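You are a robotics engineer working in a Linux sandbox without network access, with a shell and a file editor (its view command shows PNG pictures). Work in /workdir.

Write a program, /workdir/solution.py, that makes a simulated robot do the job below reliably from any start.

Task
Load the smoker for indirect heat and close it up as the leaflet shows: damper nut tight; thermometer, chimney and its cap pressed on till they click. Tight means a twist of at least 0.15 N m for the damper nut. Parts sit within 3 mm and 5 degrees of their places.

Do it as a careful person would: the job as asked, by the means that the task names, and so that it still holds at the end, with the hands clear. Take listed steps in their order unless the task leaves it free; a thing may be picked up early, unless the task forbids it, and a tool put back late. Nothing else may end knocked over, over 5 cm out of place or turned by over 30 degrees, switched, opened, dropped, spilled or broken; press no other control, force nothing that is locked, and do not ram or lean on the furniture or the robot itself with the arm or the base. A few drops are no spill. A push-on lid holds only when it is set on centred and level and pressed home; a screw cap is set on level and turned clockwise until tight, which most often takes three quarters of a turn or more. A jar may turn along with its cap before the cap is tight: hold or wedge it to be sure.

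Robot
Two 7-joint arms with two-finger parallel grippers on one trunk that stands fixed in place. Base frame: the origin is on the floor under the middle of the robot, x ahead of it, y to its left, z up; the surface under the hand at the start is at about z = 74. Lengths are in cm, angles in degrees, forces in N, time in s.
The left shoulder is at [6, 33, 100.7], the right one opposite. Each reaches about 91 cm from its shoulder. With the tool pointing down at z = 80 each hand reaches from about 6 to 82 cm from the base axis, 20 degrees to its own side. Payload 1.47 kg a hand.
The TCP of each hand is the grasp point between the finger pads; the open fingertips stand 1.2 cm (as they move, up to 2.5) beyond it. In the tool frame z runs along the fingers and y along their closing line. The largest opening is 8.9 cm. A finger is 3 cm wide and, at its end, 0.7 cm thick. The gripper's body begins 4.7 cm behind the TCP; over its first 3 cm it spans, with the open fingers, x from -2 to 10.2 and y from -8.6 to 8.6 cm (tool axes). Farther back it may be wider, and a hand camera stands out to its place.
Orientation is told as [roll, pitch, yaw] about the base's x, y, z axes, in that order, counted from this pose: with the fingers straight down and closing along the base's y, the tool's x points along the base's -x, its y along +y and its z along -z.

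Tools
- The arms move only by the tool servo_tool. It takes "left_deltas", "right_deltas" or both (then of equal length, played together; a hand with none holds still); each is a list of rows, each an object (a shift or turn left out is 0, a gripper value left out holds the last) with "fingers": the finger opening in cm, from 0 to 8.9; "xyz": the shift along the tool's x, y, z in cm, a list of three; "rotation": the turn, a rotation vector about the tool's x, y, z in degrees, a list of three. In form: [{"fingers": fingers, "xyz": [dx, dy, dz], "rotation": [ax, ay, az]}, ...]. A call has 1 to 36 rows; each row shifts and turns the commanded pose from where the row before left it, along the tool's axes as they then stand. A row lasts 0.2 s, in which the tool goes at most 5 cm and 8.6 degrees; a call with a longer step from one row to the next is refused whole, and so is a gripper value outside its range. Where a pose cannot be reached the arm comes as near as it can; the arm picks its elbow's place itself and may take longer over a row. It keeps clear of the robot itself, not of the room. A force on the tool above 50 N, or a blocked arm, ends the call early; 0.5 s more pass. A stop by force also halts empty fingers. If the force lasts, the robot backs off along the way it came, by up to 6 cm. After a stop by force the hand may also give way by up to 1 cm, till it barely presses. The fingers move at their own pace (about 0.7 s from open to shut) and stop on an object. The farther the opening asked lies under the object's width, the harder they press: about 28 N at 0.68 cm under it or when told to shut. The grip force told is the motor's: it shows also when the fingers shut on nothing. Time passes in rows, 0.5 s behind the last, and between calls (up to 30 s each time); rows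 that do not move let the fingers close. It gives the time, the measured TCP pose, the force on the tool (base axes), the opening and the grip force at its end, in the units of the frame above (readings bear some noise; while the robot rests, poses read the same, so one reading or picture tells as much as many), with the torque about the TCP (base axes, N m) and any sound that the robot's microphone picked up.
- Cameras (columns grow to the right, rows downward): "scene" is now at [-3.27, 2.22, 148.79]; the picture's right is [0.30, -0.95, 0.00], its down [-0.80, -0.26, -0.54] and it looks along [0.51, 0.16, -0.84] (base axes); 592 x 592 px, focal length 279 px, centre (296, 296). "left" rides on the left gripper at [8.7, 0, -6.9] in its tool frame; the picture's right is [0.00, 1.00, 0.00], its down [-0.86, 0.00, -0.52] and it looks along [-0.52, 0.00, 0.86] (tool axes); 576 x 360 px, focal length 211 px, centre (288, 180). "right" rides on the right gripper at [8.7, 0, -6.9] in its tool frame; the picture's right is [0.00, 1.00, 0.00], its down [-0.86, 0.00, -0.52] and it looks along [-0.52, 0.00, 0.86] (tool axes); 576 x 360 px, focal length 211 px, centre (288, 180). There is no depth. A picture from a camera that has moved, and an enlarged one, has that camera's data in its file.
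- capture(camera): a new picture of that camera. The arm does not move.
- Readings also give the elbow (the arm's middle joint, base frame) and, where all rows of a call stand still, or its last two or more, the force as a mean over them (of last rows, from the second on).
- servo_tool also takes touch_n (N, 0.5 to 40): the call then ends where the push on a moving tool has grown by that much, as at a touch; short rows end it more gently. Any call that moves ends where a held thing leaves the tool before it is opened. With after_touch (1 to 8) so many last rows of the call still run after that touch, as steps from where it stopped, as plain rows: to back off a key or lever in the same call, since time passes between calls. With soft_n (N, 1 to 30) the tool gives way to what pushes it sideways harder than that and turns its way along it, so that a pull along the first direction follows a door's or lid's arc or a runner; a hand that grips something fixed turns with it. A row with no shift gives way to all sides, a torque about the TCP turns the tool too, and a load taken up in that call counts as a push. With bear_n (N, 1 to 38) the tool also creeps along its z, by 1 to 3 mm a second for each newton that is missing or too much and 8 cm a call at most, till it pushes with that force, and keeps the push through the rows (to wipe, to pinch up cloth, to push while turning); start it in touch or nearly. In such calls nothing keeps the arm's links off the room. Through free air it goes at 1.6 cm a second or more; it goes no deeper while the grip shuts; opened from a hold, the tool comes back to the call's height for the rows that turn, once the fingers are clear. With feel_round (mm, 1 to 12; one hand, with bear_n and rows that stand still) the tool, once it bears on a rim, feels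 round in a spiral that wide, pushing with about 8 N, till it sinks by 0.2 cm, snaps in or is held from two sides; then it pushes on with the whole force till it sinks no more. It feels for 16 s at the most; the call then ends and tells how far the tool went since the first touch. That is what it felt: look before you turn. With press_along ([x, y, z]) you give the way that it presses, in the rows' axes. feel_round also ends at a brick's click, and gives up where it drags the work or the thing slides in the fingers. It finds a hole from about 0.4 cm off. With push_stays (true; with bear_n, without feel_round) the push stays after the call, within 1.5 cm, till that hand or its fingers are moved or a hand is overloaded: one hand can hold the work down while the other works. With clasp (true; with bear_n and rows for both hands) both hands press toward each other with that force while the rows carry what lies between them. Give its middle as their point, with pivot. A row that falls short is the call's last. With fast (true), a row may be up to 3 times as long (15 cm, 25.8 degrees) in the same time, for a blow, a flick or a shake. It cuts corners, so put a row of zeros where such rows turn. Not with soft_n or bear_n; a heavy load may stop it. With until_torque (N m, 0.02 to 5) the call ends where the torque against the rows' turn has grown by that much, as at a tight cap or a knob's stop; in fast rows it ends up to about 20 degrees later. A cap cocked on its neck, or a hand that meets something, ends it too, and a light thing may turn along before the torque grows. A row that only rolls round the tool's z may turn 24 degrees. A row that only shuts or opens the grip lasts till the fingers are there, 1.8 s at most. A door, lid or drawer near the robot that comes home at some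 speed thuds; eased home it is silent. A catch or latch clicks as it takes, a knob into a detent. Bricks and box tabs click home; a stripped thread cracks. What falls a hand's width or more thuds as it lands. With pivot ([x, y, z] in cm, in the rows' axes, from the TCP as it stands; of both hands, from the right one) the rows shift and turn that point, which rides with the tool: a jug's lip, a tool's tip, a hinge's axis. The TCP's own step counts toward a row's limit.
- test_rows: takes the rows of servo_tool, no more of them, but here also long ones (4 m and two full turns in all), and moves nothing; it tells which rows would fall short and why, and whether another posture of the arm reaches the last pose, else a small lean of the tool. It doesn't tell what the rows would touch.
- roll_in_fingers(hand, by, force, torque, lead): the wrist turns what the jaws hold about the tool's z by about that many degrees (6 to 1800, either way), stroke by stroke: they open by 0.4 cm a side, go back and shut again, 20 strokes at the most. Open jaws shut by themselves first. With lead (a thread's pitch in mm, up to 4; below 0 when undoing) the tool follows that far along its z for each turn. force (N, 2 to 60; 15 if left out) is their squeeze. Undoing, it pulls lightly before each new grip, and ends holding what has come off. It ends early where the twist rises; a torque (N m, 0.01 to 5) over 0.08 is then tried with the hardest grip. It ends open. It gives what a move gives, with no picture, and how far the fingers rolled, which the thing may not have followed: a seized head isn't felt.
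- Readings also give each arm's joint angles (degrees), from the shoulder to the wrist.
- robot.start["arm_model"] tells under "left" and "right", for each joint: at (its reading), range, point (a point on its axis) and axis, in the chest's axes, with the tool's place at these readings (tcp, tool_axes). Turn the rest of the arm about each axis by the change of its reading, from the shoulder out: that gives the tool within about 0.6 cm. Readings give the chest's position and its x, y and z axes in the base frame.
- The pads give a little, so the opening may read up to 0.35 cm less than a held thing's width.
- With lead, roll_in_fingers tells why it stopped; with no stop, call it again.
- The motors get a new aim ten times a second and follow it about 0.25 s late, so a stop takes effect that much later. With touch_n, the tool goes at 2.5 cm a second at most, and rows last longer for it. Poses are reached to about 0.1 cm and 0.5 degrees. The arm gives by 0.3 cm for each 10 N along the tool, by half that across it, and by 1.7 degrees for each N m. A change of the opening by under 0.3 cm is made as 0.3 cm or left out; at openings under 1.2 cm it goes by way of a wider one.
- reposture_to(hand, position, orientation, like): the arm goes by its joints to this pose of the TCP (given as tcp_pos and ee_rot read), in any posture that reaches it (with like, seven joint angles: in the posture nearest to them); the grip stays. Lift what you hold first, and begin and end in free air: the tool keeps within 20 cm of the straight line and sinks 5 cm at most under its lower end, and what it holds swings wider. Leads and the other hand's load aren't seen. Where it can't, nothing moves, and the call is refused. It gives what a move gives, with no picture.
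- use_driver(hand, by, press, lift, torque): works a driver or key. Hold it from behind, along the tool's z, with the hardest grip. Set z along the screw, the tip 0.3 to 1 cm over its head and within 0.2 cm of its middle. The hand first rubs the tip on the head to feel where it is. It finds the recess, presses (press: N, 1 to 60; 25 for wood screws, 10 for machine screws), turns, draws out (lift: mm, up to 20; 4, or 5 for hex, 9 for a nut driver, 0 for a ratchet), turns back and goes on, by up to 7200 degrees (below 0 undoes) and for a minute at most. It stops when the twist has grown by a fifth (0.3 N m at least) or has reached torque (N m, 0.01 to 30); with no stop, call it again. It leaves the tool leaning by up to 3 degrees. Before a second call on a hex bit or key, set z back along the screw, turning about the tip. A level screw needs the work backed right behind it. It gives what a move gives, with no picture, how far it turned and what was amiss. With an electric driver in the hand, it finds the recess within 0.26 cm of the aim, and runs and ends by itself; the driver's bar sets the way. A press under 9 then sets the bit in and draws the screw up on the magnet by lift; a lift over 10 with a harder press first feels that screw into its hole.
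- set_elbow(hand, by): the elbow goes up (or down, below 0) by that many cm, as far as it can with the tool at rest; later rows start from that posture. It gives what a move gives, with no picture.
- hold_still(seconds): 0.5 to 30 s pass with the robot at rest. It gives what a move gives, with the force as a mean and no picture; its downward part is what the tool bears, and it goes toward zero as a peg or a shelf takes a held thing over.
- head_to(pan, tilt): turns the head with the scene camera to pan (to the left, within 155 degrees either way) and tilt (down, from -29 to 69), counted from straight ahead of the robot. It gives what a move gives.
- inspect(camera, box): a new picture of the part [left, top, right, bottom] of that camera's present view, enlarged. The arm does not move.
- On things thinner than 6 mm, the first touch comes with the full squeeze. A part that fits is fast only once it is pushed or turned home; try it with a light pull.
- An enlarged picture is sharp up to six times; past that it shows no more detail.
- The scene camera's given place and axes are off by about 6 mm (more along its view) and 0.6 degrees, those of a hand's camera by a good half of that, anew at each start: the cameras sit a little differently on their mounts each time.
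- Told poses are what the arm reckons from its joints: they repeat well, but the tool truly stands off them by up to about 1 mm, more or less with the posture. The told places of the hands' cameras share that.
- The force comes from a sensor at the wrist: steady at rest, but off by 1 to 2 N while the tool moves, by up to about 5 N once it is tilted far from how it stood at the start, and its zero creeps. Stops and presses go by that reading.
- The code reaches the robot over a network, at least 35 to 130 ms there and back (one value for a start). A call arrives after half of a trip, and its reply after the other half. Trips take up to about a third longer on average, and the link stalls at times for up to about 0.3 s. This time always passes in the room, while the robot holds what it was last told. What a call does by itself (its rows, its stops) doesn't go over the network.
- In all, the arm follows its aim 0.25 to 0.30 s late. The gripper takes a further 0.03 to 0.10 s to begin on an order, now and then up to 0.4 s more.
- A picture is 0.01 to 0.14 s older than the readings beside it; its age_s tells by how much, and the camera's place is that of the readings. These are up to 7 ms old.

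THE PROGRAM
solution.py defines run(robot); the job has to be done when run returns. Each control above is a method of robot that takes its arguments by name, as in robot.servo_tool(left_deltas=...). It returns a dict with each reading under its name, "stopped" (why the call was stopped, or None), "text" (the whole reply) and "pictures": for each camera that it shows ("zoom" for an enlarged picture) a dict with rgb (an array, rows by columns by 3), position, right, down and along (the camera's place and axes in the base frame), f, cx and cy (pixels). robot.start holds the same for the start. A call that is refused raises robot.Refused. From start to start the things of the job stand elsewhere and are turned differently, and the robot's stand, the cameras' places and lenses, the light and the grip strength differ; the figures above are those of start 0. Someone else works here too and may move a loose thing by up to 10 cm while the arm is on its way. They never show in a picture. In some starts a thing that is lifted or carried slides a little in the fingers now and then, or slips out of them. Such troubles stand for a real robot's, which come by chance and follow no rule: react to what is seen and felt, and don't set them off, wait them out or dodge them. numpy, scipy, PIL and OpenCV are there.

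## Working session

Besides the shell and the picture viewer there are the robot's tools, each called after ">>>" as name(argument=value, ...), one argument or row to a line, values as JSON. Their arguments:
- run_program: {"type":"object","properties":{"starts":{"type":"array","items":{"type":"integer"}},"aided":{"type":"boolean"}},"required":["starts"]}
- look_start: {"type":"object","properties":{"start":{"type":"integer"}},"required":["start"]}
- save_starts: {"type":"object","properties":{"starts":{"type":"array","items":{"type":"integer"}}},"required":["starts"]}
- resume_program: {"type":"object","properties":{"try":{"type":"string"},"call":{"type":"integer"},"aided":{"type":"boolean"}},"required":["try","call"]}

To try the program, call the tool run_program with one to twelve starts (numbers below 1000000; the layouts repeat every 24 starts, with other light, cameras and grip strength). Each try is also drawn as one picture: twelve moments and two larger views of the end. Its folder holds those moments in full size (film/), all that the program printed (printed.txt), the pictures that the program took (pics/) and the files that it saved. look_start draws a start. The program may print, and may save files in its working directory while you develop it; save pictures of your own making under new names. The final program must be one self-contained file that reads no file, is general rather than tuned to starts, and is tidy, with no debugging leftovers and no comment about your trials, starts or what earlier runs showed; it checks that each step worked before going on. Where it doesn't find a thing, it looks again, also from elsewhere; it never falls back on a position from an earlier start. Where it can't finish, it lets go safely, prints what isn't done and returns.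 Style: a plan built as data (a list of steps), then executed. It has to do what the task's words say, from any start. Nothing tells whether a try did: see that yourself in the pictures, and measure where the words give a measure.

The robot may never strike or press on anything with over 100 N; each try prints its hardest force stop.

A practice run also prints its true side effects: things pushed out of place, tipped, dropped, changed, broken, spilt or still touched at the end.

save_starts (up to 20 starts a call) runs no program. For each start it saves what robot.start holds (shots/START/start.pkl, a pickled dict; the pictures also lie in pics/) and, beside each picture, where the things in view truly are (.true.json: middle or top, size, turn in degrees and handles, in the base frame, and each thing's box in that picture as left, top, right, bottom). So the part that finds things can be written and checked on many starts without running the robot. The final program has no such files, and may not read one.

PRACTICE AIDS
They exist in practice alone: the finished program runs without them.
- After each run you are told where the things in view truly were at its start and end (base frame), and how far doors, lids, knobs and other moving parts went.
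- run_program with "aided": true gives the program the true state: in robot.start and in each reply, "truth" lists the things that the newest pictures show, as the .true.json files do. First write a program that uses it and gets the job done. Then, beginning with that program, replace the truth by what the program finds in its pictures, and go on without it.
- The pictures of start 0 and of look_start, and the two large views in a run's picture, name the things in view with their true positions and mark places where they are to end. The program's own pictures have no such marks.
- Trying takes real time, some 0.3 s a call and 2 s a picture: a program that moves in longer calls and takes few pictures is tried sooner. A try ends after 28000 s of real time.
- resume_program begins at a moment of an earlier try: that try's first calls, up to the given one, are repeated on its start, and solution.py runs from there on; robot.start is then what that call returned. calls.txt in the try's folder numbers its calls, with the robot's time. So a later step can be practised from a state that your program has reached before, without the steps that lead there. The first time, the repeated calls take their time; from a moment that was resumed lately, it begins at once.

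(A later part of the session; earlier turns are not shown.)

```bash
cd /workdir; cat src/30_vision*
```

```text
# ------------------------------------------------------------------------------------------ vision

class Camera:
    """A hand camera. Its offset from the told place is learnt from the pictures."""

    def __init__(self, shift=(0, 0, 0)):
        self.shift = shift            # how far its told place lies from the one that the tool's reading gives
        self.offset = np.zeros(6)
        self.certainty = np.diag(np.power([0.2, 0.2, 0.4, 0.35, 0.35, 0.35], -2))

    def learn_from_fingers(self, views):
        """Places the camera by the outline of the open fingers."""
        for reach in (0.8, 0.5, 0.3, 0.15, 0.1):
            rows, misses, weights = [], [], []
            for view in views:
                points, along = finger_edges(view.opening)
                points = apply(view.tool, points)
                scan = Scan(view, points, along @ view.tool[:3, :3].T, reach)
                miss, strength = scan.nearest()
                rows.append(view.mount_rows(points, scan.sight))
                misses.append(miss)
                weights.append(strength * 140 / len(views))
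            step, normal = solve(*map(np.concatenate, (rows, misses, weights)), 0.4 * reach, self.certainty, self.offset)
            self.offset = self.offset + step
        self.certainty = normal


def solve(rows, misses, weights, widths, prior, moved):
    """A least-squares step that ignores misses far beyond their widths, and its normal matrix."""
    step = np.zeros(len(prior))
    for _ in range(6):
        trusted = rows.T * weights / (1 + ((misses + rows @ step) / widths) ** 2) ** 2
        normal = trusted @ rows + prior
        step = -np.linalg.solve(normal, trusted @ misses + prior @ moved)
    return step, normal


class View:
    """One picture of a hand camera, with the pose of the tool that carried it."""

    def __init__(self, picture, camera, opening):
        axes = Rotation.from_matrix(np.array([picture[k] for k in ("right", "down", "along")]).T)
        self.told = frame(*np.subtract(picture["position"], camera.shift))
        self.told[:3, :3] = axes.as_matrix()
        self.camera, self.opening, self.tool = camera, opening, self.told @ inverse(CAMERA_MOUNT)
        self.focal, self.centre = picture["f"], np.array([picture["cx"], picture["cy"]]) - 0.5
        self.image = np.sqrt(picture["rgb"].astype(np.float32)) * 16
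        self.size = np.array(self.image.shape[1::-1])
        self.blind = self.cover([apply(self.tool, solid) for solid in finger_solids(opening) + [PALM]], 0.1)

    @property
    def pose(self):
        return self.told @ twist(self.camera.offset)

    @property
    def eye(self):
        return self.pose[:3, 3]

    def project(self, points):
        local = apply(inverse(self.pose), points)
        depth = np.maximum(local[..., 2], 0.3)
        return self.focal * local[..., :2] / depth[..., None] + self.centre, depth

    def cover(self, solids, margin):
        """A mask of the pixels that convex solids take up."""
        mask = np.zeros(self.size[::-1], np.uint8)
        for solid in solids:
            pixels, depth = self.project(solid)
            if depth.max() > 1:
                rim = cv2.convexHull(np.clip(pixels, -2e4, 2e4).round().astype(np.int32))
                cv2.fillConvexPoly(mask, rim, 1)
                cv2.polylines(mask, [rim], True, 1, int(2 * margin * self.focal / np.median(depth)) + 1)
        return mask

    def shows(self, points, blind=None):
        """Which points lie in the picture and clear of the gripper."""
        pixels, depth = self.project(points)
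        inside = np.all((pixels > 3) & (pixels < self.size - 4), axis=-1) & (depth > 2)
        u, v = np.where(inside[..., None], pixels, 0).round().astype(int).T
        return inside & ((self.blind if blind is None else blind)[v, u] == 0)

    def sample(self, pixels):
        pixels = pixels.astype(np.float32)
        return cv2.remap(self.image, pixels[..., 0], pixels[..., 1], cv2.INTER_LINEAR, borderMode=cv2.BORDER_REPLICATE)

    @cached_property
    def white(self):
        """The colour of the bench top: the commonest of the pale colours at the height of the table."""
        spots = np.array(list(product(np.arange(24, 86, 1.5), np.arange(-35, 60, 1.5), [TABLE])))
        spots = spots[self.shows(spots)]
        if len(spots) < 20:
            return np.full(3, 190, np.float32)
        tones = np.log(self.sample(self.project(spots)[0][None])[0] + 1)
        pale = tones[(np.ptp(tones, axis=1) < 0.2) & (tones[:, 1] > np.percentile(tones[:, 1], 80) - 0.25)]
        return np.exp(np.median(pale if len(pale) > 5 else tones, axis=0))

    def tones(self, colours):
        """Log brightness, log red/green and log blue/green of colours against the bench top."""
        level = 2 * np.log((colours + 8) / (self.white + 8))
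        return np.stack([level[..., 1], level[..., 0] - level[..., 1], level[..., 2] - level[..., 1]], axis=-1)

    def tones_at(self, points):
        points = points[self.shows(points)]
        return self.tones(self.sample(self.project(points)[0][None])[0]) if len(points) else np.zeros((0, 3))

    @cached_property
    def grain(self):
        """The size of gradient that is no more than noise."""
        return float(np.median(np.abs(cv2.Sobel(self.image[..., 1], cv2.CV_32F, 1, 0)))) / 8

    def mount_rows(self, points, sight):
        """How the points' distances from their planes of sight change with the camera's offset."""
        axes = self.pose[:3, :3]
        return -np.c_[sight @ axes, np.radians(np.cross(points - self.eye, sight)) @ axes]


class Scan:
    """What a view shows across model edges, up to reach to either side of them."""

    def __init__(self, view, points, along, reach):
        self.sight = unit(np.cross(points - view.eye, along))
        pixels, depth = view.project(points)
        tangent = unit(view.project(points + 0.01 * along)[0] - pixels)
        normal = np.c_[-tangent[:, 1], tangent[:, 0]]
        per_cm = np.sum((view.project(points + 0.01 * self.sight)[0] - pixels) * normal, axis=1) / 0.01
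        pixel = np.median(depth) / view.focal
        scale = max(1.0, 0.03 / pixel)
        self.blur = np.hypot(0.6 * pixel, 0.04)
        self.pitch = 0.5 * scale / per_cm                  # cm along the normal of the plane of sight per sample
        self.span = max(2 * reach / pixel / scale, 3)
        self.steps = np.arange(-int(self.span) - 9, int(self.span) + 10)
        grid = pixels[:, None, None] + scale * (0.5 * self.steps[:, None, None] * normal[:, None, None]
                                                + np.arange(-2, 3)[:, None] * tangent[:, None, None])
        strips = view.sample(grid.reshape(len(points), -1, 2)).reshape(len(points), -1, 5, 3)
        self.slope = slope = 2 * length(gaussian_filter1d(strips.mean(2), 1.8, axis=1, order=1))
        drift = length(strips[:, :, 3:].mean(2) - strips[:, :, :2].mean(2)) / 3
        crisp = np.maximum(slope - np.minimum(np.roll(slope, 6, 1), np.roll(slope, -6, 1)), 0) ** 2
        peak = (slope > np.roll(slope, 1, 1)) & (slope >= np.roll(slope, -1, 1)) & (np.abs(self.steps) <= self.span)
        self.strength = peak * crisp / (crisp + (1 + 1.5 * view.grain) ** 2 + 2 * drift ** 2)

    def nearest(self):
        """How far each point lies from the likeliest edge across it, and how clear that edge is."""
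        merit = self.strength * self.slope ** 0.2 * np.exp(-1.4 * (self.steps / self.span) ** 2)
        rows, best = np.arange(len(merit)), np.clip(merit.argmax(1), 1, len(self.steps) - 2)
        before, top, after = (self.slope[rows, best + k] for k in (-1, 0, 1))
        between = 0.5 * np.clip((before - after) / (before - 2 * top + after - 1e-9), -1, 1)
        return -(self.steps[best] + between) * self.pitch, self.strength[rows, best]

    def votes(self, shifts, width):
        """How clear an edge each point would lie on after each of the shifts (one column for each)."""
        sigma = max(width, self.blur) / np.median(np.abs(self.pitch))
        spread = self.strength.copy()
        for k in range(1, int(2 * sigma) + 2):
            fall = np.exp(-0.5 * (k / sigma) ** 2)
            spread = np.maximum(spread, fall * np.maximum(np.roll(self.strength, k, 1), np.roll(self.strength, -k, 1)))
        index = np.clip(np.rint(shifts / self.pitch[:, None]).astype(int) - self.steps[0], 0, len(self.steps) - 1)
        return np.take_along_axis(spread, index, axis=1)


def hidden_by(things, points, eye):
    hidden = np.zeros(len(points), bool)
    for thing in things:
        rays, to_middle = eye - points, thing.middle - points
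        share = np.clip(np.sum(rays * to_middle, axis=1) / np.sum(rays ** 2, axis=1), 0, 1)
        index = np.flatnonzero((length(to_middle - share[:, None] * rays) < thing.kind.shape.radius) & ~hidden)
        if len(index):
            into = inverse(thing.pose)
            hidden[index] = thing.kind.shape.hides(apply(into, points[index]), apply(into, eye))
    return hidden


def visible_edges(thing, views, others, most=400):
    """For each view that shows the thing: edge points in its own frame, their directions and lengths."""
    edges, others = {}, [other for other in others if other is not thing]
    for view in views:
        if view.shows(apply(thing.pose, thing.kind.shape.surface)).any():
            points, along, span = thing.kind.shape.outline(apply(inverse(thing.pose), view.eye))
            index = np.flatnonzero(view.shows(apply(thing.pose, points)))
            stride = len(index) // most + 1
            index = index[::stride]
            index = index[~hidden_by(others, apply(thing.pose, points[index]), view.eye)]
            if len(index) > 5:
                edges[view] = points[index], along[index], span[index] * stride
    return edges


ON_TABLE = (2, 2, 0.001, 0.01, 0.01, 20)
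ANY_WAY = (1, 1, 1, 15, 15, 20)
DICE = np.random.default_rng(0).uniform(-1, 1, (700, 6)) * np.r_[0, np.ones(699)][:, None]


def scans_of(thing, edges, reach, axes):
    """For each view: its scan of the thing's edges, their lengths, and how a motion shifts each across itself."""
    for view, (points, along, span) in edges.items():
        points = apply(thing.pose, points)
        scan = Scan(view, points, along @ thing.pose[:3, :3].T, reach)
        yield view, scan, span, np.c_[scan.sight @ axes, np.radians(np.cross(points - thing.middle, scan.sight)) @ axes]


def nudge(thing, motion, axes):
    pivot = frame(*thing.middle)
    thing.pose = pivot @ twist(np.r_[axes @ motion[:3], axes @ motion[3:]]) @ inverse(pivot) @ thing.pose


def vote(thing, edges, spread, reach, axes):
    """The motion, up to reach, that puts most of the thing's edges on edges in the views."""
    scans = list(scans_of(thing, edges, 1.5 * reach, axes))
    scope = np.minimum(1.5 * np.array(spread), np.repeat([reach, np.degrees(reach / thing.kind.shape.radius)], 3))
    motions = DICE * scope
    for width in (reach / 5, 0):
        tally = sum((span / scan.blur) @ scan.votes(rows @ motions.T, width) for _, scan, span, rows in scans)
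        ranked = motions[np.argsort(-tally * (1 - 0.01 * np.sum(np.square(motions / spread), axis=1)))]
        motions = np.resize(ranked[:10], DICE.shape) + 0.22 * DICE * scope
    return ranked[0]


def fit(things, views, others=(), spread=ON_TABLE, reach=0.7, axes=np.eye(3), calibrate=False, most=400):
    """Moves the things, by up to about reach, till their edges lie on those in the views.

    spread tells how far each may be off, along and about the given axes. With calibrate the
    cameras' offsets are improved too.
    """
    cameras = list(dict.fromkeys(view.camera for view in views)) if calibrate else []
    prior = block_diag(*[np.diag(np.power(spread, -2.0))] * len(things), *(camera.certainty for camera in cameras))
    moved = np.zeros((len(things) + len(cameras), 6))
    for i, thing in enumerate(things):
        edges = visible_edges(thing, views, others, min(most, 120))
        if edges and not calibrate:
            moved[i] = vote(thing, edges, spread, reach, axes)
            nudge(thing, moved[i], axes)
    edges = [visible_edges(thing, views, others, most) for thing in things]
    for reach in (0.4, 0.3, 0.2, 0.12, 0.08) if calibrate else (0.2, 0.12, 0.08):
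        terms = []
        for i, thing in enumerate(things):
            for view, scan, span, own in scans_of(thing, edges[i], reach, axes):
                miss, strength = scan.nearest()
                rows = np.zeros((len(miss), *moved.shape))
                rows[:, i] = own
                if calibrate:
                    points = apply(thing.pose, edges[i][view][0])
                    rows[:, len(things) + cameras.index(view.camera)] = view.mount_rows(points, scan.sight)
                terms.append((rows.reshape(len(miss), -1), miss, strength * span / scan.blur ** 2 / np.sqrt(1 + span.sum() / 10),
                              np.full(len(miss), max(0.35 * reach, 1.3 * scan.blur))))
        if not terms:
            break
        step, normal = solve(*map(np.concatenate, zip(*terms)), prior, moved.ravel())
        moved += step.reshape(-1, 6)
        for thing, motion in zip(things, step.reshape(-1, 6)):
            nudge(thing, motion, axes)
        for camera, motion in zip(cameras, step.reshape(-1, 6)[len(things):]):
            camera.offset = camera.offset + motion
    for thing, seen in zip(things, edges):
        thing.support = support_of(thing, seen)
    for k, camera in enumerate(cameras, len(things)):
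        own = slice(6 * k, 6 * k + 6)
        camera.certainty = inverse(inverse(normal)[own, own] + np.diag(np.repeat([0.01, 0.03], 3) ** 2))


def support_of(thing, edges):
    """The share of the thing's visible edges that the views bear out. A glimpse of it counts for little."""
    found = seen = most = 0.0
    for _, scan, span, _ in scans_of(thing, edges, 0.15, np.eye(3)):
        miss, strength = scan.nearest()
        found += np.sum(span * strength * np.exp(-0.5 * (miss / (1.5 * scan.blur)) ** 2)) / scan.blur
        seen += span.sum() / scan.blur
        most = max(most, span.sum())
    return found / (seen + 1e-9) * min(1.0, most / (2.5 * thing.kind.shape.radius))


def tone_of(thing, views, others=()):
    """The median tone of a thing's upper side in the views."""
    points = apply(thing.pose, thing.kind.shape.middle + 0.8 * (top_points(thing.kind, thing.pose) - thing.kind.shape.middle))
    others = [other for other in others if other is not thing]
    tones = np.vstack([view.tones_at(points[~hidden_by(others, points, view.eye)]) for view in views])
    return np.median(tones, axis=0) if len(tones) else np.zeros(3)


def top_points(kind, pose):
    """Points of the surface that show from above, in the kind's own frame."""
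    points = kind.shape.surface
    points = points[~kind.shape.hides(points, apply(inverse(pose), pose[:3, 3] + (0, 0, 500)))]
    return points[::len(points) // 60 + 1]


def tone_match(kind, tones):
    return 1 / (1 + 0.25 * np.sum(np.square((tones - np.float32(kind.tone)) / np.float32([0.5, 0.12, 0.15])), axis=-1))


class Sweep:
    """The views laid over each other on level planes, where a part's outline shows at its own height."""

    CELL, STEP, TURNS = 0.3, 0.5, 8

    def __init__(self, views, low, high, masked=()):
        self.low = np.array(low, float)
        self.size = tuple(((np.array(high) - low) / self.CELL).astype(int))
        self.views = [(v, 1 - (v.blind | v.cover(masked, 0.2))) for v in views]
        self.levels = {}

    def level(self, z):
        """Edge strength by direction, and tone, on the plane nearest to z."""
        key = round((z - TABLE) / self.STEP)
        if key not in self.levels:
            self.levels[key] = self.merge(TABLE + key * self.STEP)
        return self.levels[key]

    def merge(self, z):
        cells = np.array([[0, self.CELL, self.low[0]], [self.CELL, 0, self.low[1]], [0, 0, z], [0, 0, 1]])
        x, y = np.meshgrid(*(low + self.CELL * np.arange(n, dtype=np.float32) for low, n in zip(self.low, self.size)),
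                           indexing="ij")
        total, weights = np.zeros((*self.size, 5), np.float32), np.zeros(self.size, np.float32)
        for view, free in self.views:
            lens = np.array([[view.focal, 0, view.centre[0]], [0, view.focal, view.centre[1]], [0, 0, 1]])
            warp = lens @ inverse(view.pose)[:3] @ cells
            eye = view.eye
            blurred = cv2.GaussianBlur(view.image, None, max(0.4, 0.4 * self.CELL * view.focal / (eye[2] - z)))
            flat = cv2.warpPerspective(blurred, warp, self.size[::-1], flags=cv2.WARP_INVERSE_MAP | cv2.INTER_LINEAR)
            valid = cv2.warpPerspective(free, warp, self.size[::-1], flags=cv2.WARP_INVERSE_MAP | cv2.INTER_NEAREST)
            ahead = (x - eye[0]) * view.pose[0, 2] + (y - eye[1]) * view.pose[1, 2] + (z - eye[2]) * view.pose[2, 2] > 2
            steep = (eye[2] - z) ** 2 / ((x - eye[0]) ** 2 + (y - eye[1]) ** 2 + (eye[2] - z) ** 2)
            weight = (cv2.erode(valid, None) * ahead * steep ** 2).astype(np.float32)
            dx, dy = cv2.Sobel(flat, cv2.CV_32F, 0, 1) / 8, cv2.Sobel(flat, cv2.CV_32F, 1, 0) / 8
            xx, yy, xy = (cv2.transform(p, np.ones((1, 3))) for p in (dx * dx, dy * dy, dx * dy))
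            energy = xx + yy + 15
            total += weight[..., None] * np.dstack([(xx - yy) / energy, 2 * xy / energy, view.tones(flat)])
            weights += weight
        cos, sin = (cv2.GaussianBlur(total[..., k] / (weights + 0.1), None, 0.7) for k in (0, 1))
        doubled = 2 * np.pi * np.arange(self.TURNS) / self.TURNS
        return ([np.float32(np.cos(a)) * cos + np.float32(np.sin(a)) * sin for a in doubled],
                total[..., 2:] / (weights[..., None] + 1e-6))

    def gather(self, total, plane, point):
        """Adds what the plane holds at an offset from each cell."""
        shifts = np.round(point[:2] / self.CELL).astype(int)
        if np.all(np.abs(shifts) < self.size):
            to = tuple(slice(max(-s, 0), n - max(s, 0)) for s, n in zip(shifts, self.size))
            source = tuple(slice(max(s, 0), n - max(-s, 0)) for s, n in zip(shifts, self.size))
            total[to] += plane[source]

    def candidates(self, kind, rest, count, yaws=None):
        """The likeliest poses of a kind that lies in a rest pose (which holds its height), with their scores."""
        shape = kind.shape
        points, along, span = shape.outline(apply(inverse(rest), apply(rest, shape.middle) + (0, 0, 300)))
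        points, along = apply(rest, points), along @ rest[:3, :3].T
        span = span * (np.abs(along[:, 2]) < 0.8)
        chosen = np.searchsorted(np.cumsum(span), (np.arange(90) + 0.5) / 90 * span.sum())
        points, along = points[chosen], along[chosen]
        tops = apply(rest, shape.middle + 0.7 * (top_points(kind, rest)[::4] - shape.middle))
        height = np.percentile(points[:, 2], 70)
        likeness = tone_match(kind, self.level(height)[1])
        if yaws is None:
            arc = 360 if rest[2, 2] < 0.99 else 360 / kind.fold if kind.fold else 0
            yaws = np.linspace(0, arc, int(arc / min(15, 40 / shape.radius)) + 1, endpoint=False)
        best, best_yaw = np.full(self.size, -1, np.float32), np.zeros(self.size, np.float32)
        for yaw in yaws:
            edges, tones = np.zeros(self.size, np.float32), np.zeros(self.size, np.float32)
            directions = np.arctan2(along[:, 1], along[:, 0]) + np.radians(yaw + 90)
            for point, direction in zip(apply(frame(yaw=yaw), points), directions):
                self.gather(edges, self.level(point[2])[0][round(direction / np.pi * self.TURNS) % self.TURNS], point)
            for point in apply(frame(yaw=yaw), tops):
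                self.gather(tones, likeness, point)
            score = (edges / len(points) + 0.05) * tones / len(tops)
            best_yaw[score > best] = yaw
            np.maximum(best, score, out=best)
        peaks = np.argwhere(best == cv2.dilate(best, np.ones((9, 9), np.uint8)))
        peaks = peaks[np.argsort(-best[tuple(peaks.T)])[:count]]
        return [(best[i, j], frame(*(self.low + self.CELL * np.array([i, j])), 0, best_yaw[i, j]) @ rest) for i, j in peaks]


def find_bench(views):
    """Of the rectangles whose edges the views show, the one that is palest within against without."""
    def paleness(pose, beyond):
        x, y = 32.8 + beyond, 49 + beyond
        line = np.linspace([(-x, -y, 0), (-x, -y, 0), (-x, y, 0)], [(-x, y, 0), (0, -y, 0), (0, y, 0)], 40)
        return tone_match(BENCH, np.vstack([view.tones_at(apply(pose, line.reshape(-1, 3))) for view in views])).mean()

    guesses = Sweep(views, (15, -60), (100, 80)).candidates(BENCH, frame(z=TABLE), 20, [0])
    bench = Thing(BENCH, max(guesses, key=lambda guess: guess[0] * (paleness(guess[1], -1.2) - paleness(guess[1], 1.2)))[1])
    fit([bench], views)
    return bench


def overlap(a, b):
    """The larger share of one thing that lies within the other's hull."""
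    if length(a.middle - b.middle) > a.kind.shape.radius + b.kind.shape.radius:
        return 0.0
    shares = []
    for one, other in ((a, b), (b, a)):
        points, planes = one.kind.shape.surface, other.kind.shape.hull_planes
        points = apply(inverse(other.pose) @ one.pose, points[::len(points) // 150 + 1])
        shares.append(np.mean((points @ planes[:, :3].T + planes[:, 3]).max(1) < -0.1))
    return max(shares)


def best_views(views, point, count):
    """The views that show a point from nearest and steepest."""
    def worth(view):
        ray = view.eye - point
        return view.shows(point + block(-2, 2, -2, 2, 0, 0)).mean() * view.focal * ray[2] / (ray @ ray)
    return sorted(views, key=worth, reverse=True)[:count]


def search(kinds, views, known, low, high, floors, least):
    """Finds things of the listed kinds between the corners low and high, if their merit reaches least.

    floors lists the level surfaces that they may lie on, as (the thing it belongs to, height).
    """
    solid = [t for t in known if all(t is not owner for owner, _ in floors) and t.kind is not BENCH]
    masked = [apply(t.pose, t.kind.shape.hull) for t in solid]
    masked += [apply(t.pose, part) for t in known if t.kind is BENCH
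               for part in OVERHANG + BENCH_EDGES + SURROUNDINGS.shape.solids[1:]]
    sweep, options = Sweep(views, low, high, masked), []
    for kind in dict.fromkeys(kinds):
        guesses = [(score, Thing(kind, pose)) for (owner, height), rest in product(floors, kind.rests)
                   for score, pose in sweep.candidates(kind, raised(rest, height), 20)
                   if lies_over(apply(pose, kind.shape.middle), owner)]
        guesses = [thing for _, thing in sorted(guesses, key=lambda guess: -guess[0])
                   if all(overlap(thing, other) < 0.15 for other in solid)]
        for guess in guesses[:kinds.count(kind) + (2 if kind.shape.radius > 6 else 7)]:
            near = best_views(views, guess.middle, 5)
            options += [weigh(Thing(kind, guess.pose @ mistake), near, known) for mistake in kind.mistakes]
            if any(owner.kind is BOARD and lies_over(guess.middle, owner) for owner, _ in floors):
                options.append(weigh(guess, near, known, ANY_WAY))
    found, missing = [], list(kinds)
    for merit, thing in sorted(options, key=lambda option: -option[0]):
        if merit > least and thing.kind in missing and all(overlap(thing, other) < 0.15 for other in found + solid):
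            found.append(thing)
            missing.remove(thing.kind)
    return found


def weigh(thing, views, known, spread=ON_TABLE):
    """Fits a guess, and returns its merit with it."""
    fit([thing], views, known, spread)
    merit = thing.support * tone_match(thing.kind, tone_of(thing, views, known)) ** 0.5
    if thing.kind.details:
        details = Thing(Kind("details", thing.kind.details), thing.pose)
        merit *= 0.7 + 0.6 * support_of(details, visible_edges(details, views, [*known, thing]))
    return merit * (1 if spread is ON_TABLE else 0.9), thing


def lies_over(point, owner):
    shape = owner.kind.shape
    beyond = np.abs(apply(inverse(owner.pose), point) - shape.middle) - np.ptp(shape.corners, axis=0) / 2
    return np.all(beyond[:2] < ((0, 10) if owner.kind is BENCH else 2))


def straighten(thing):
    """Turns a round thing about its own axis so that its y lies level, as grips on a lying part need it."""
    if thing.kind.fold == 0 and np.hypot(*thing.pose[2, :2]) > 0.05:
        thing.pose = thing.pose @ frame(yaw=np.degrees(np.arctan2(thing.pose[2, 1], thing.pose[2, 0])))


def pose_freely(thing, views, known, heights):
    """Fits a small thing that may lie any way, trying many tilts; a rest on one of the heights is preferred."""
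    kind, options = thing.kind, []
    for tilt in (0, 25, 50, 75, 100, 130, 180):
        for heading in np.arange(0, 360, 45 if 0 < tilt < 180 else 360):
            lean = frame(yaw=heading) @ turn(y=tilt) @ frame(yaw=yaw_of(thing.pose) - heading)
            guess = Thing(kind, frame(*thing.middle) @ lean @ frame(*-kind.shape.middle))
            fit([guess], views, known, ANY_WAY, 0.8, most=80)
            options.append(guess)
    options = sorted(options, key=lambda guess: -guess.support)[:4]
    for guess in options:
        fit([guess], views, known, ANY_WAY, 0.3)
    best = max(options, key=lambda guess: guess.support)
    thing.pose, thing.support = best.pose, 0.93 * best.support
    for guess, flip, rest, height in product(options[:2], kind.flips, kind.rests, heights):
        pose = guess.pose @ flip
        if abs(tilt_of(pose) - tilt_of(rest)) < 12:
            heading = np.degrees(np.arctan2(pose[1, 2], pose[0, 2])) if tilt_of(rest) else yaw_of(pose)
            resting = Thing(kind, frame(*guess.middle[:2], height, heading) @ rest)
            if abs(resting.middle[2] - guess.middle[2]) < 0.5:
                fit([resting], views, known, ON_TABLE, 0.3)
                if resting.support > thing.support:
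                    thing.pose, thing.support = resting.pose, resting.support
    straighten(thing)
```

```bash
cd /workdir; cat src/40_arm* src/50_planning*
```

```text
# --------------------------------------------------------------------------------------------- arm

class Lost(Setback):
    """The part has left the fingers."""


def pace(start, poses, step, angle):
    """Poses along straight lines through the given ones, at most a step and an angle apart."""
    paced = []
    for a, b in zip([start, *poses], poses):
        distance, turned = gap(a, b)
        count = max(int(np.ceil(max(distance / step, turned / angle) - 1e-6)), 1)
        paced += [between(a, b, (k + 1) / count) for k in range(count)]
    return paced


def rows_through(start, poses):
    motions = [motion_of(inverse(a) @ b) for a, b in zip([start, *poses], poses)]
    return [{"xyz": motion[:3].tolist(), "rotation": motion[3:].tolist()} for motion in motions]


AT_EASE = [10, -50, -30, 127, -23, 97, -95]


class Arm:
    """One arm with its gripper and camera. Both arms share the latest readings."""

    def __init__(self, robot, name, readings):
        self.robot, self.name, self.side, self.readings = robot, name, HANDS[name], readings
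        self.shoulder = np.add(readings["chest position"], (6, 33 * self.side, 0))
        self.camera = Camera(readings["pictures"][name]["position"] - (self.pose @ CAMERA_MOUNT)[:3, 3])
        self.load = None              # the thing in the fingers
        self.load_pose = None         # its pose in the tool frame
        self.load_seen = None         # and what the camera made of that pose

    def read(self, what):
        return self.readings[f"{self.name}_{what}"]

    @property
    def pose(self):
        pose = frame(*self.read("tcp_pos"))
        pose[:3, :3] = Rotation.from_euler("xyz", self.read("ee_rot"), degrees=True).as_matrix()
        return pose @ DOWN

    @property
    def opening(self):
        return max(self.read("grip_width"), 0.0)

    def call(self, control, **arguments):
        reply = getattr(self.robot, control)(**arguments)
        self.readings.update(reply)
        if self.load:
            self.load.pose = self.pose @ self.load_pose
        return reply

    def servo(self, rows, **options):
        """Plays the rows. Returns the reply of the call that was stopped, or else of the last."""
        for first in range(0, len(rows), 36):
            reply = self.call("servo_tool", **{f"{self.name}_deltas": rows[first:first + 36]}, **options)
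            if reply["stopped"]:
                break
        if self.load and not self.grips():
            raise Lost(f"the {self.load.kind.name} left the fingers")
        return reply

    def grips(self):
        return self.opening > 0.12 and self.read("gripper_force") > 1

    def move(self, *poses, step=3.5, opening=None):
        """Moves through free air."""
        rows = rows_through(self.pose, pace(self.pose, poses, step, 8)) + [{}]
        if opening is not None:
            rows[0]["fingers"] = float(opening)
        stopped = self.servo(rows)["stopped"]
        distance, angle = gap(self.pose, poses[-1])
        if stopped or distance > 1 or angle > 4:
            raise Setback(f"the {self.name} arm did not get there: {stopped or 'it fell short'}")

    def align(self, pose):
        """Moves a short way, as exactly as the arm can."""
        for _ in range(3):
            distance, angle = gap(self.pose, pose)
            if angle > 0.6:
                self.move(pose, step=1.5)
            elif distance > 0.05:
                self.move(frame(*(pose - self.pose)[:3, 3]) @ self.pose, step=1.5)

    def feel_to(self, pose, force, step=0.4):
        """Moves toward a pose till something resists. Returns how far it then still is from it."""
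        self.servo(rows_through(self.pose, pace(self.pose, [pose], step, 2)), touch_n=force)
        return length(pose[:3, 3] - self.pose[:3, 3])

    def bear_down(self, force, feel=None, seconds=1.0):
        """Presses straight down, feeling round for the way in if feel (mm) is given."""
        options = {"feel_round": feel} if feel else {}
        return self.servo([{}] * round(seconds / 0.2), bear_n=force, press_along=(-self.pose[2, :3]).tolist(), **options)

    def set_fingers(self, opening):
        self.servo([{"fingers": float(np.clip(opening, 0, 8.9))}, {}])

    def unwind(self):
        """Brings the elbow back up where a long reach has left the arm in an awkward posture."""
        if self.read("elbow")[2] < 118 or np.abs(self.read("joint angles")[:3]).max() > 100:
            self.call("reposture_to", hand=self.name, position=self.read("tcp_pos"), orientation=self.read("ee_rot"), like=AT_EASE)

    def can_follow(self, poses):
        kept = [poses[i] for i in np.unique(np.linspace(len(poses) - 1, 0, 34).round().astype(int))]
        reply = self.robot.test_rows(**{f"{self.name}_deltas": rows_through(self.pose, kept)})
        return f"{self.name} hand would fall short" not in reply

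    def look(self, points=None):
        """A view from the hand, enlarged to the points if there are any."""
        box = np.array([0, 0, 576, 360])
        if points is not None:
            local = apply(inverse(self.pose @ CAMERA_MOUNT @ twist(self.camera.offset)), points)
            lens = self.robot.start["pictures"][self.name]
            pixels = np.clip(lens["f"] * local[:, :2] / np.maximum(local[:, 2:], 1) + box[2:] / 2, 0, box[2:])
            size = box[2:] * np.clip(((np.ptp(pixels, axis=0) + 16) / box[2:]).max(), 0.2, 1)
            corner = np.clip((pixels.min(0) + pixels.max(0) - size) / 2, 0, box[2:] - size)
            box = np.r_[corner, corner + size].round().astype(int)
        if box[2] - box[0] > 520:
            picture = self.robot.capture(camera=self.name)["pictures"][self.name]
        else:
            picture = self.robot.inspect(camera=self.name, box=box.tolist())["pictures"]["zoom"]
        return View(picture, self.camera, self.opening)

    def heading(self, poses):
        """The tool's yaw, counted within the range that the last joint can turn through."""
        out = poses[..., :3, 3] - 24.7 * poses[..., :3, 2] - self.shoulder
        azimuth = np.degrees(np.arctan2(out[..., 1], out[..., 0]))
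        turned = self.side * (yaw_of(poses @ DOWN) - azimuth) % 360
        return azimuth + self.side * turned, turned

    def strain(self, poses):
        """How hard the poses are for the arm: nothing when they are easy, 1 at the limit of what is safe."""
        along = poses[..., :3, 2]
        back = self.shoulder - (poses[..., :3, 3] - 24.7 * along)
        out = 7.6 * unit(back - np.sum(back * along, axis=-1, keepdims=True) * along) - back
        reach = length(out)
        dip = np.arccos(np.clip((35.1 ** 2 + reach ** 2 - 29.8 ** 2) / (70.2 * reach), -1, 1)) + np.radians(12.7)
        dip -= np.arcsin(out[..., 2] / reach)
        bend = np.degrees(np.arctan2(-along[..., 2], np.sum(along[..., :2] * unit(out[..., :2]), axis=-1)) - dip)
        return np.max([np.zeros_like(reach), (reach - 56) / 6.5, (22 - reach) / 8, (15 - bend) / 40,
                       (np.abs(self.heading(poses)[1] - 180) - 115) / 33], axis=0)
# ---------------------------------------------------------------------------------------- planning

class Relief:
    """The height of everything that stands about, over a square of the table, and the bench's overhang."""

    def __init__(self, things, bench, middle, half, cell):
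        self.bench, self.cell, self.low = bench, cell, np.asarray(middle[:2]) - half
        self.heights = np.full((int(2 * half / cell),) * 2, TABLE, np.float32)
        self.widened = {}
        for thing in [*things, Thing(SURROUNDINGS, bench.pose), Thing(PILLARS, frame())]:
            if thing is not bench:
                shape = thing.kind.hollow or thing.kind.shape
                for solid, planes in zip(shape.solids, shape.planes):
                    self.add(apply(thing.pose, solid), planes @ inverse(thing.pose))

    def add(self, solid, planes):
        cells = (solid[:, :2] - self.low) / self.cell
        first = np.maximum(cells.min(0).round().astype(int), 0)
        last = np.minimum(cells.max(0).round().astype(int) + 1, len(self.heights))
        if np.all(last > first):
            inside = np.zeros(last - first, np.uint8)
            cv2.fillConvexPoly(inside, cv2.convexHull(((cells - first)[:, ::-1] * 16).round().astype(np.int32)), 1, shift=4)
            index = np.argwhere(inside) + first
            roof = planes[planes[:, 2] > 0.15]
            tops = (-((self.low + self.cell * index) @ roof[:, :2].T + roof[:, 3]) / roof[:, 2]).min(1)
            self.heights[tuple(index.T)] = np.maximum(self.heights[tuple(index.T)], np.minimum(tops, solid[:, 2].max()))

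    def lift(self, poses, points, margin):
        """How far each pose would have to rise for the points to clear everything, with a margin sideways."""
        size = 2 * round(margin / self.cell) + 1
        if size not in self.widened:
            self.widened[size] = cv2.dilate(self.heights, cv2.getStructuringElement(cv2.MORPH_ELLIPSE, (size, size)))
        lifts = [np.zeros(0)]
        for first in range(0, len(poses), 200):
            x, y, z = spread_out(poses[first:first + 200], points)
            i, j = (np.clip((c - np.float32(low)) / self.cell + 0.5, 0, len(self.heights) - 1).astype(np.int32)
                    for c, low in zip((x, y), self.low))
            lifts.append((self.widened[size][i, j] - z).max(1))
        return np.concatenate(lifts)

    def hand_lift(self, poses, opening, margin):
        fingers, hand = finger_points(round(opening, 1))
        return np.maximum(self.lift(poses, fingers, margin) + 0.1, self.lift(poses, hand, margin + 0.4) + 0.5)

    def cramped(self, poses, points, margin):
        """Which poses bring the points within the margin of the shelf or the leaflet."""
        x, y, z = spread_out(inverse(self.bench.pose) @ poses, points)
        return np.any((x > 21.9 - margin + 0.31 * np.maximum(z - 19, 0)) & (np.abs(y) < 22.4 + margin)
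                      & (z > 15.5 - margin), axis=1)


def sweep_poses(arm, start, end):
    """Poses from start to end; the tool turns the way that the last joint allows."""
    yaws = [arm.heading(pose)[0] for pose in (start, end)]
    leans = [motion_of(pose @ DOWN @ frame(yaw=-yaw)) for pose, yaw in zip((start, end), yaws)]
    change = leans[1] - leans[0]
    count = int(max(length(change[:3]) / 2.5, np.hypot(length(change[3:]), yaws[1] - yaws[0]) / 7.5)) + 1
    return [twist(leans[0] + share * change) @ frame(yaw=yaws[0] + share * (yaws[1] - yaws[0])) @ DOWN
            for share in np.linspace(0, 1, count + 1)]


def route(arm, relief, start, end, opening, load=None):
    """Poses that lead from start to end, no higher than it takes to clear everything; None if there are none.

    load holds the points of what the hand carries, in the tool frame.
    """
    points = np.vstack([*finger_points(round(opening, 1)), *([] if load is None else [load])])[::2]
    front = relief.bench.pose[0, 3]
    for limit, margin in ((999, 2), (front + 8, 2), (front, 2), (front - 12, 2), (999, 1), (front, 1), (front - 12, 1)):
        stops = [start, *(frame(min(limit - pose[0, 3], 0)) @ pose for pose in (start, end)), end]
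        poses = np.array([pose for a, b in zip(stops, stops[1:]) if max(gap(a, b)) > 1e-3
                          for pose in sweep_poses(arm, a, b)] or [end])
        needed = poses[:, 2, 3] + relief.lift(poses, points, margin) + 0.75 * margin
        needed[[0, -1]] = np.maximum(needed[[0, -1]], poses[[0, -1], 2, 3])
        needed = maximum_filter1d(needed, 3)
        poses[:, 2, 3] = np.maximum(poses[:, 2, 3], np.minimum(np.maximum.accumulate(needed),
                                                              np.maximum.accumulate(needed[::-1])[::-1]))
        allowed = max(1.15, *arm.strain(np.array([start, end])) + 0.05)
        if arm.strain(poses).max() < allowed and not relief.cramped(poses, points, 0.75 * margin).any():
            return [*poses, end]
    return None


@lru_cache
def grips_of(kind, index):
    """The tool poses of one of a kind's holds, in the part's frame, as it closes and as it carries; and their costs."""
    hold, grips = kind.holds[index], []
    for (i, point), (j, depth), pitch, roll, spin, side in product(enumerate(hold.points), enumerate(hold.depths),
                                                                   hold.pitches, hold.rolls, hold.spins, hold.sides):
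        if side * pitch >= 0 and (pitch or not side):
            square = frame(*point, spin) @ DOWN @ turn(x=hold.slant) @ turn(y=pitch)
            inward = frame(side, 0, depth - fingertip(hold.width))
            closing = square @ turn(x=roll) @ inward
            cost = 0.2 * i + 0.4 * j + min(abs(pitch), 60) / 40 + abs(roll) / (5 if hold.squares else 12) + abs(side)
            grips.append((closing, square @ inward if hold.squares else closing, cost))
    return [np.array(column) for column in zip(*grips)]


class Transfer(NamedTuple):
    cost: float
    arm: Arm
    part: Thing
    hold: Hold
    grip: np.ndarray              # the tool in the part's frame as it closes
    carry: np.ndarray             # and as it carries the part
    opening: float                # of the fingers on their way down to the part
    goal: np.ndarray              # the part's pose at the end, as the grip suits it
    drop: float


def release_opening(width):
    return max(width + 0.55, 1.4)


def ease(arms, relief, poses, max_tilt):
    """For each arm, what the poses cost it; infinity where they are out of the question."""
    tilt = tilt_of(poses @ DOWN)
    strain = np.array([arm.strain(poses) for arm in arms])
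    fine = np.flatnonzero((tilt <= max_tilt) & (strain.min(0) < 1))
    strain = np.maximum(strain, [arm.strain(raised(poses, 4)) - 0.1 for arm in arms])
    cost = np.full(len(poses), np.inf)
    for margin, price in ((1, 1.5), (2.5, 0)):
        fine = fine[~(relief.cramped(poses[fine], HAND_POINTS, margin) | relief.cramped(raised(poses[fine], 4), HAND_POINTS, margin))]
        cost[fine] = price
    return np.where(strain < 1, cost + (tilt / 40) ** 2 + 2 * strain ** 2, np.inf)


def pick_costs(arms, around, without, poses, width):
    """What it costs each arm to grip at the poses, and how wide to open for it."""
    costs = ease(arms, around, poses, 70)
    price, opening = np.full(len(poses), np.inf), np.zeros(len(poses))
    left = np.flatnonzero(np.isfinite(costs.min(0)))
    left = left[without.hand_lift(poses[left], width, 0.1) <= 0]
    for room, margin, extra in ((0.9, 0.5, 0), (0.6, 0.3, 0.5), (1.3, 0.3, 0.7), (0.35, 0.1, 1.5), (0.9, 0.1, 1.5)):
        wide = min(max(width + 2 * room, 1.3), 8.8)
        clear = around.hand_lift(poses[left], wide, margin) <= 0
        price[left[clear]], opening[left[clear]] = extra, wide
        left = left[~clear]
    return costs + price, opening


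def place_costs(arms, relief, poses, width, max_tilt, may_drop):
    """What it costs each arm to let go at the poses, and from how much higher it has to do that."""
    costs = ease(arms, relief, poses, max_tilt)
    price, drop = np.full(len(poses), np.inf), np.zeros(len(poses))
    left = np.flatnonzero(np.isfinite(costs.min(0)))
    for margin, extra in ((0.1, 2), (0.3, 0.5), (0.5, 0)):
        lift = np.max([relief.hand_lift(poses[left], wide, margin) for wide in (width, release_opening(width))], axis=0)
        left, lift = left[lift <= may_drop], np.maximum(lift[lift <= may_drop], 0)
        better = extra + 2.5 * lift < price[left]
        price[left[better]], drop[left[better]] = (extra + 2.5 * lift)[better], lift[better]
    return costs + price, drop


def transfers(arms, part, goals, things, bench, max_tilt):
    """The ways to take a part from where it lies to one of the goal poses, which lie at one spot."""
    kind, others = part.kind, [thing for thing in things if thing is not part]
    around, without = (Relief(group, bench, part.middle, 32, 0.1) for group in (things, others))
    there = Relief(others, bench, goals[0][:3, 3], 32, 0.1)
    found = []
    for index, hold in enumerate(kind.holds):
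        closing, carrying, costs = grips_of(kind, index)
        closing, carrying = (kind.symmetries[None] @ poses[:, None] for poses in (closing, carrying))
        pick, opening = pick_costs(arms, around, without, part.pose @ closing.reshape(-1, 4, 4), hold.width)
        pick, opening = pick.reshape(len(arms), len(costs), -1), opening.reshape(len(costs), -1)
        useful = np.flatnonzero(np.isfinite(pick).any(axis=(0, 2)))
        for goal in goals if len(useful) else ():
            place, drop = place_costs(arms, there, goal @ carrying[useful].reshape(-1, 4, 4), hold.width, max_tilt, kind.may_drop)
            place, drop = place.reshape(len(arms), len(useful), -1), drop.reshape(len(useful), -1)
            for (a, arm), (u, g) in product(enumerate(arms), enumerate(useful)):
                if np.isfinite(pick[a, g].min() + place[a, u].min()):
                    turns = arm.heading(part.pose @ closing[g])[0][:, None] - arm.heading(goal @ carrying[g])[0]
                    pairs = pick[a, g, :, None] + place[a, u] + np.abs(turns) / 300
                    i, j = np.unravel_index(pairs.argmin(), pairs.shape)
                    found.append(Transfer(costs[g] + pairs[i, j], arm, part, hold, closing[g, i], carrying[g, i], opening[g, i],
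                                          goal @ carrying[g, j] @ inverse(carrying[g, i]), drop[u, j]))
    return found


def looking_at(point, distance, heading, elevation):
    """The tool pose whose camera looks at a point, from a heading and down by an elevation."""
    tool = frame(yaw=heading) @ turn(y=elevation - 58.8) @ DOWN
    camera = tool @ CAMERA_MOUNT
    return frame(*(point - distance * camera[:3, 2] - camera[:3, 3])) @ tool
```

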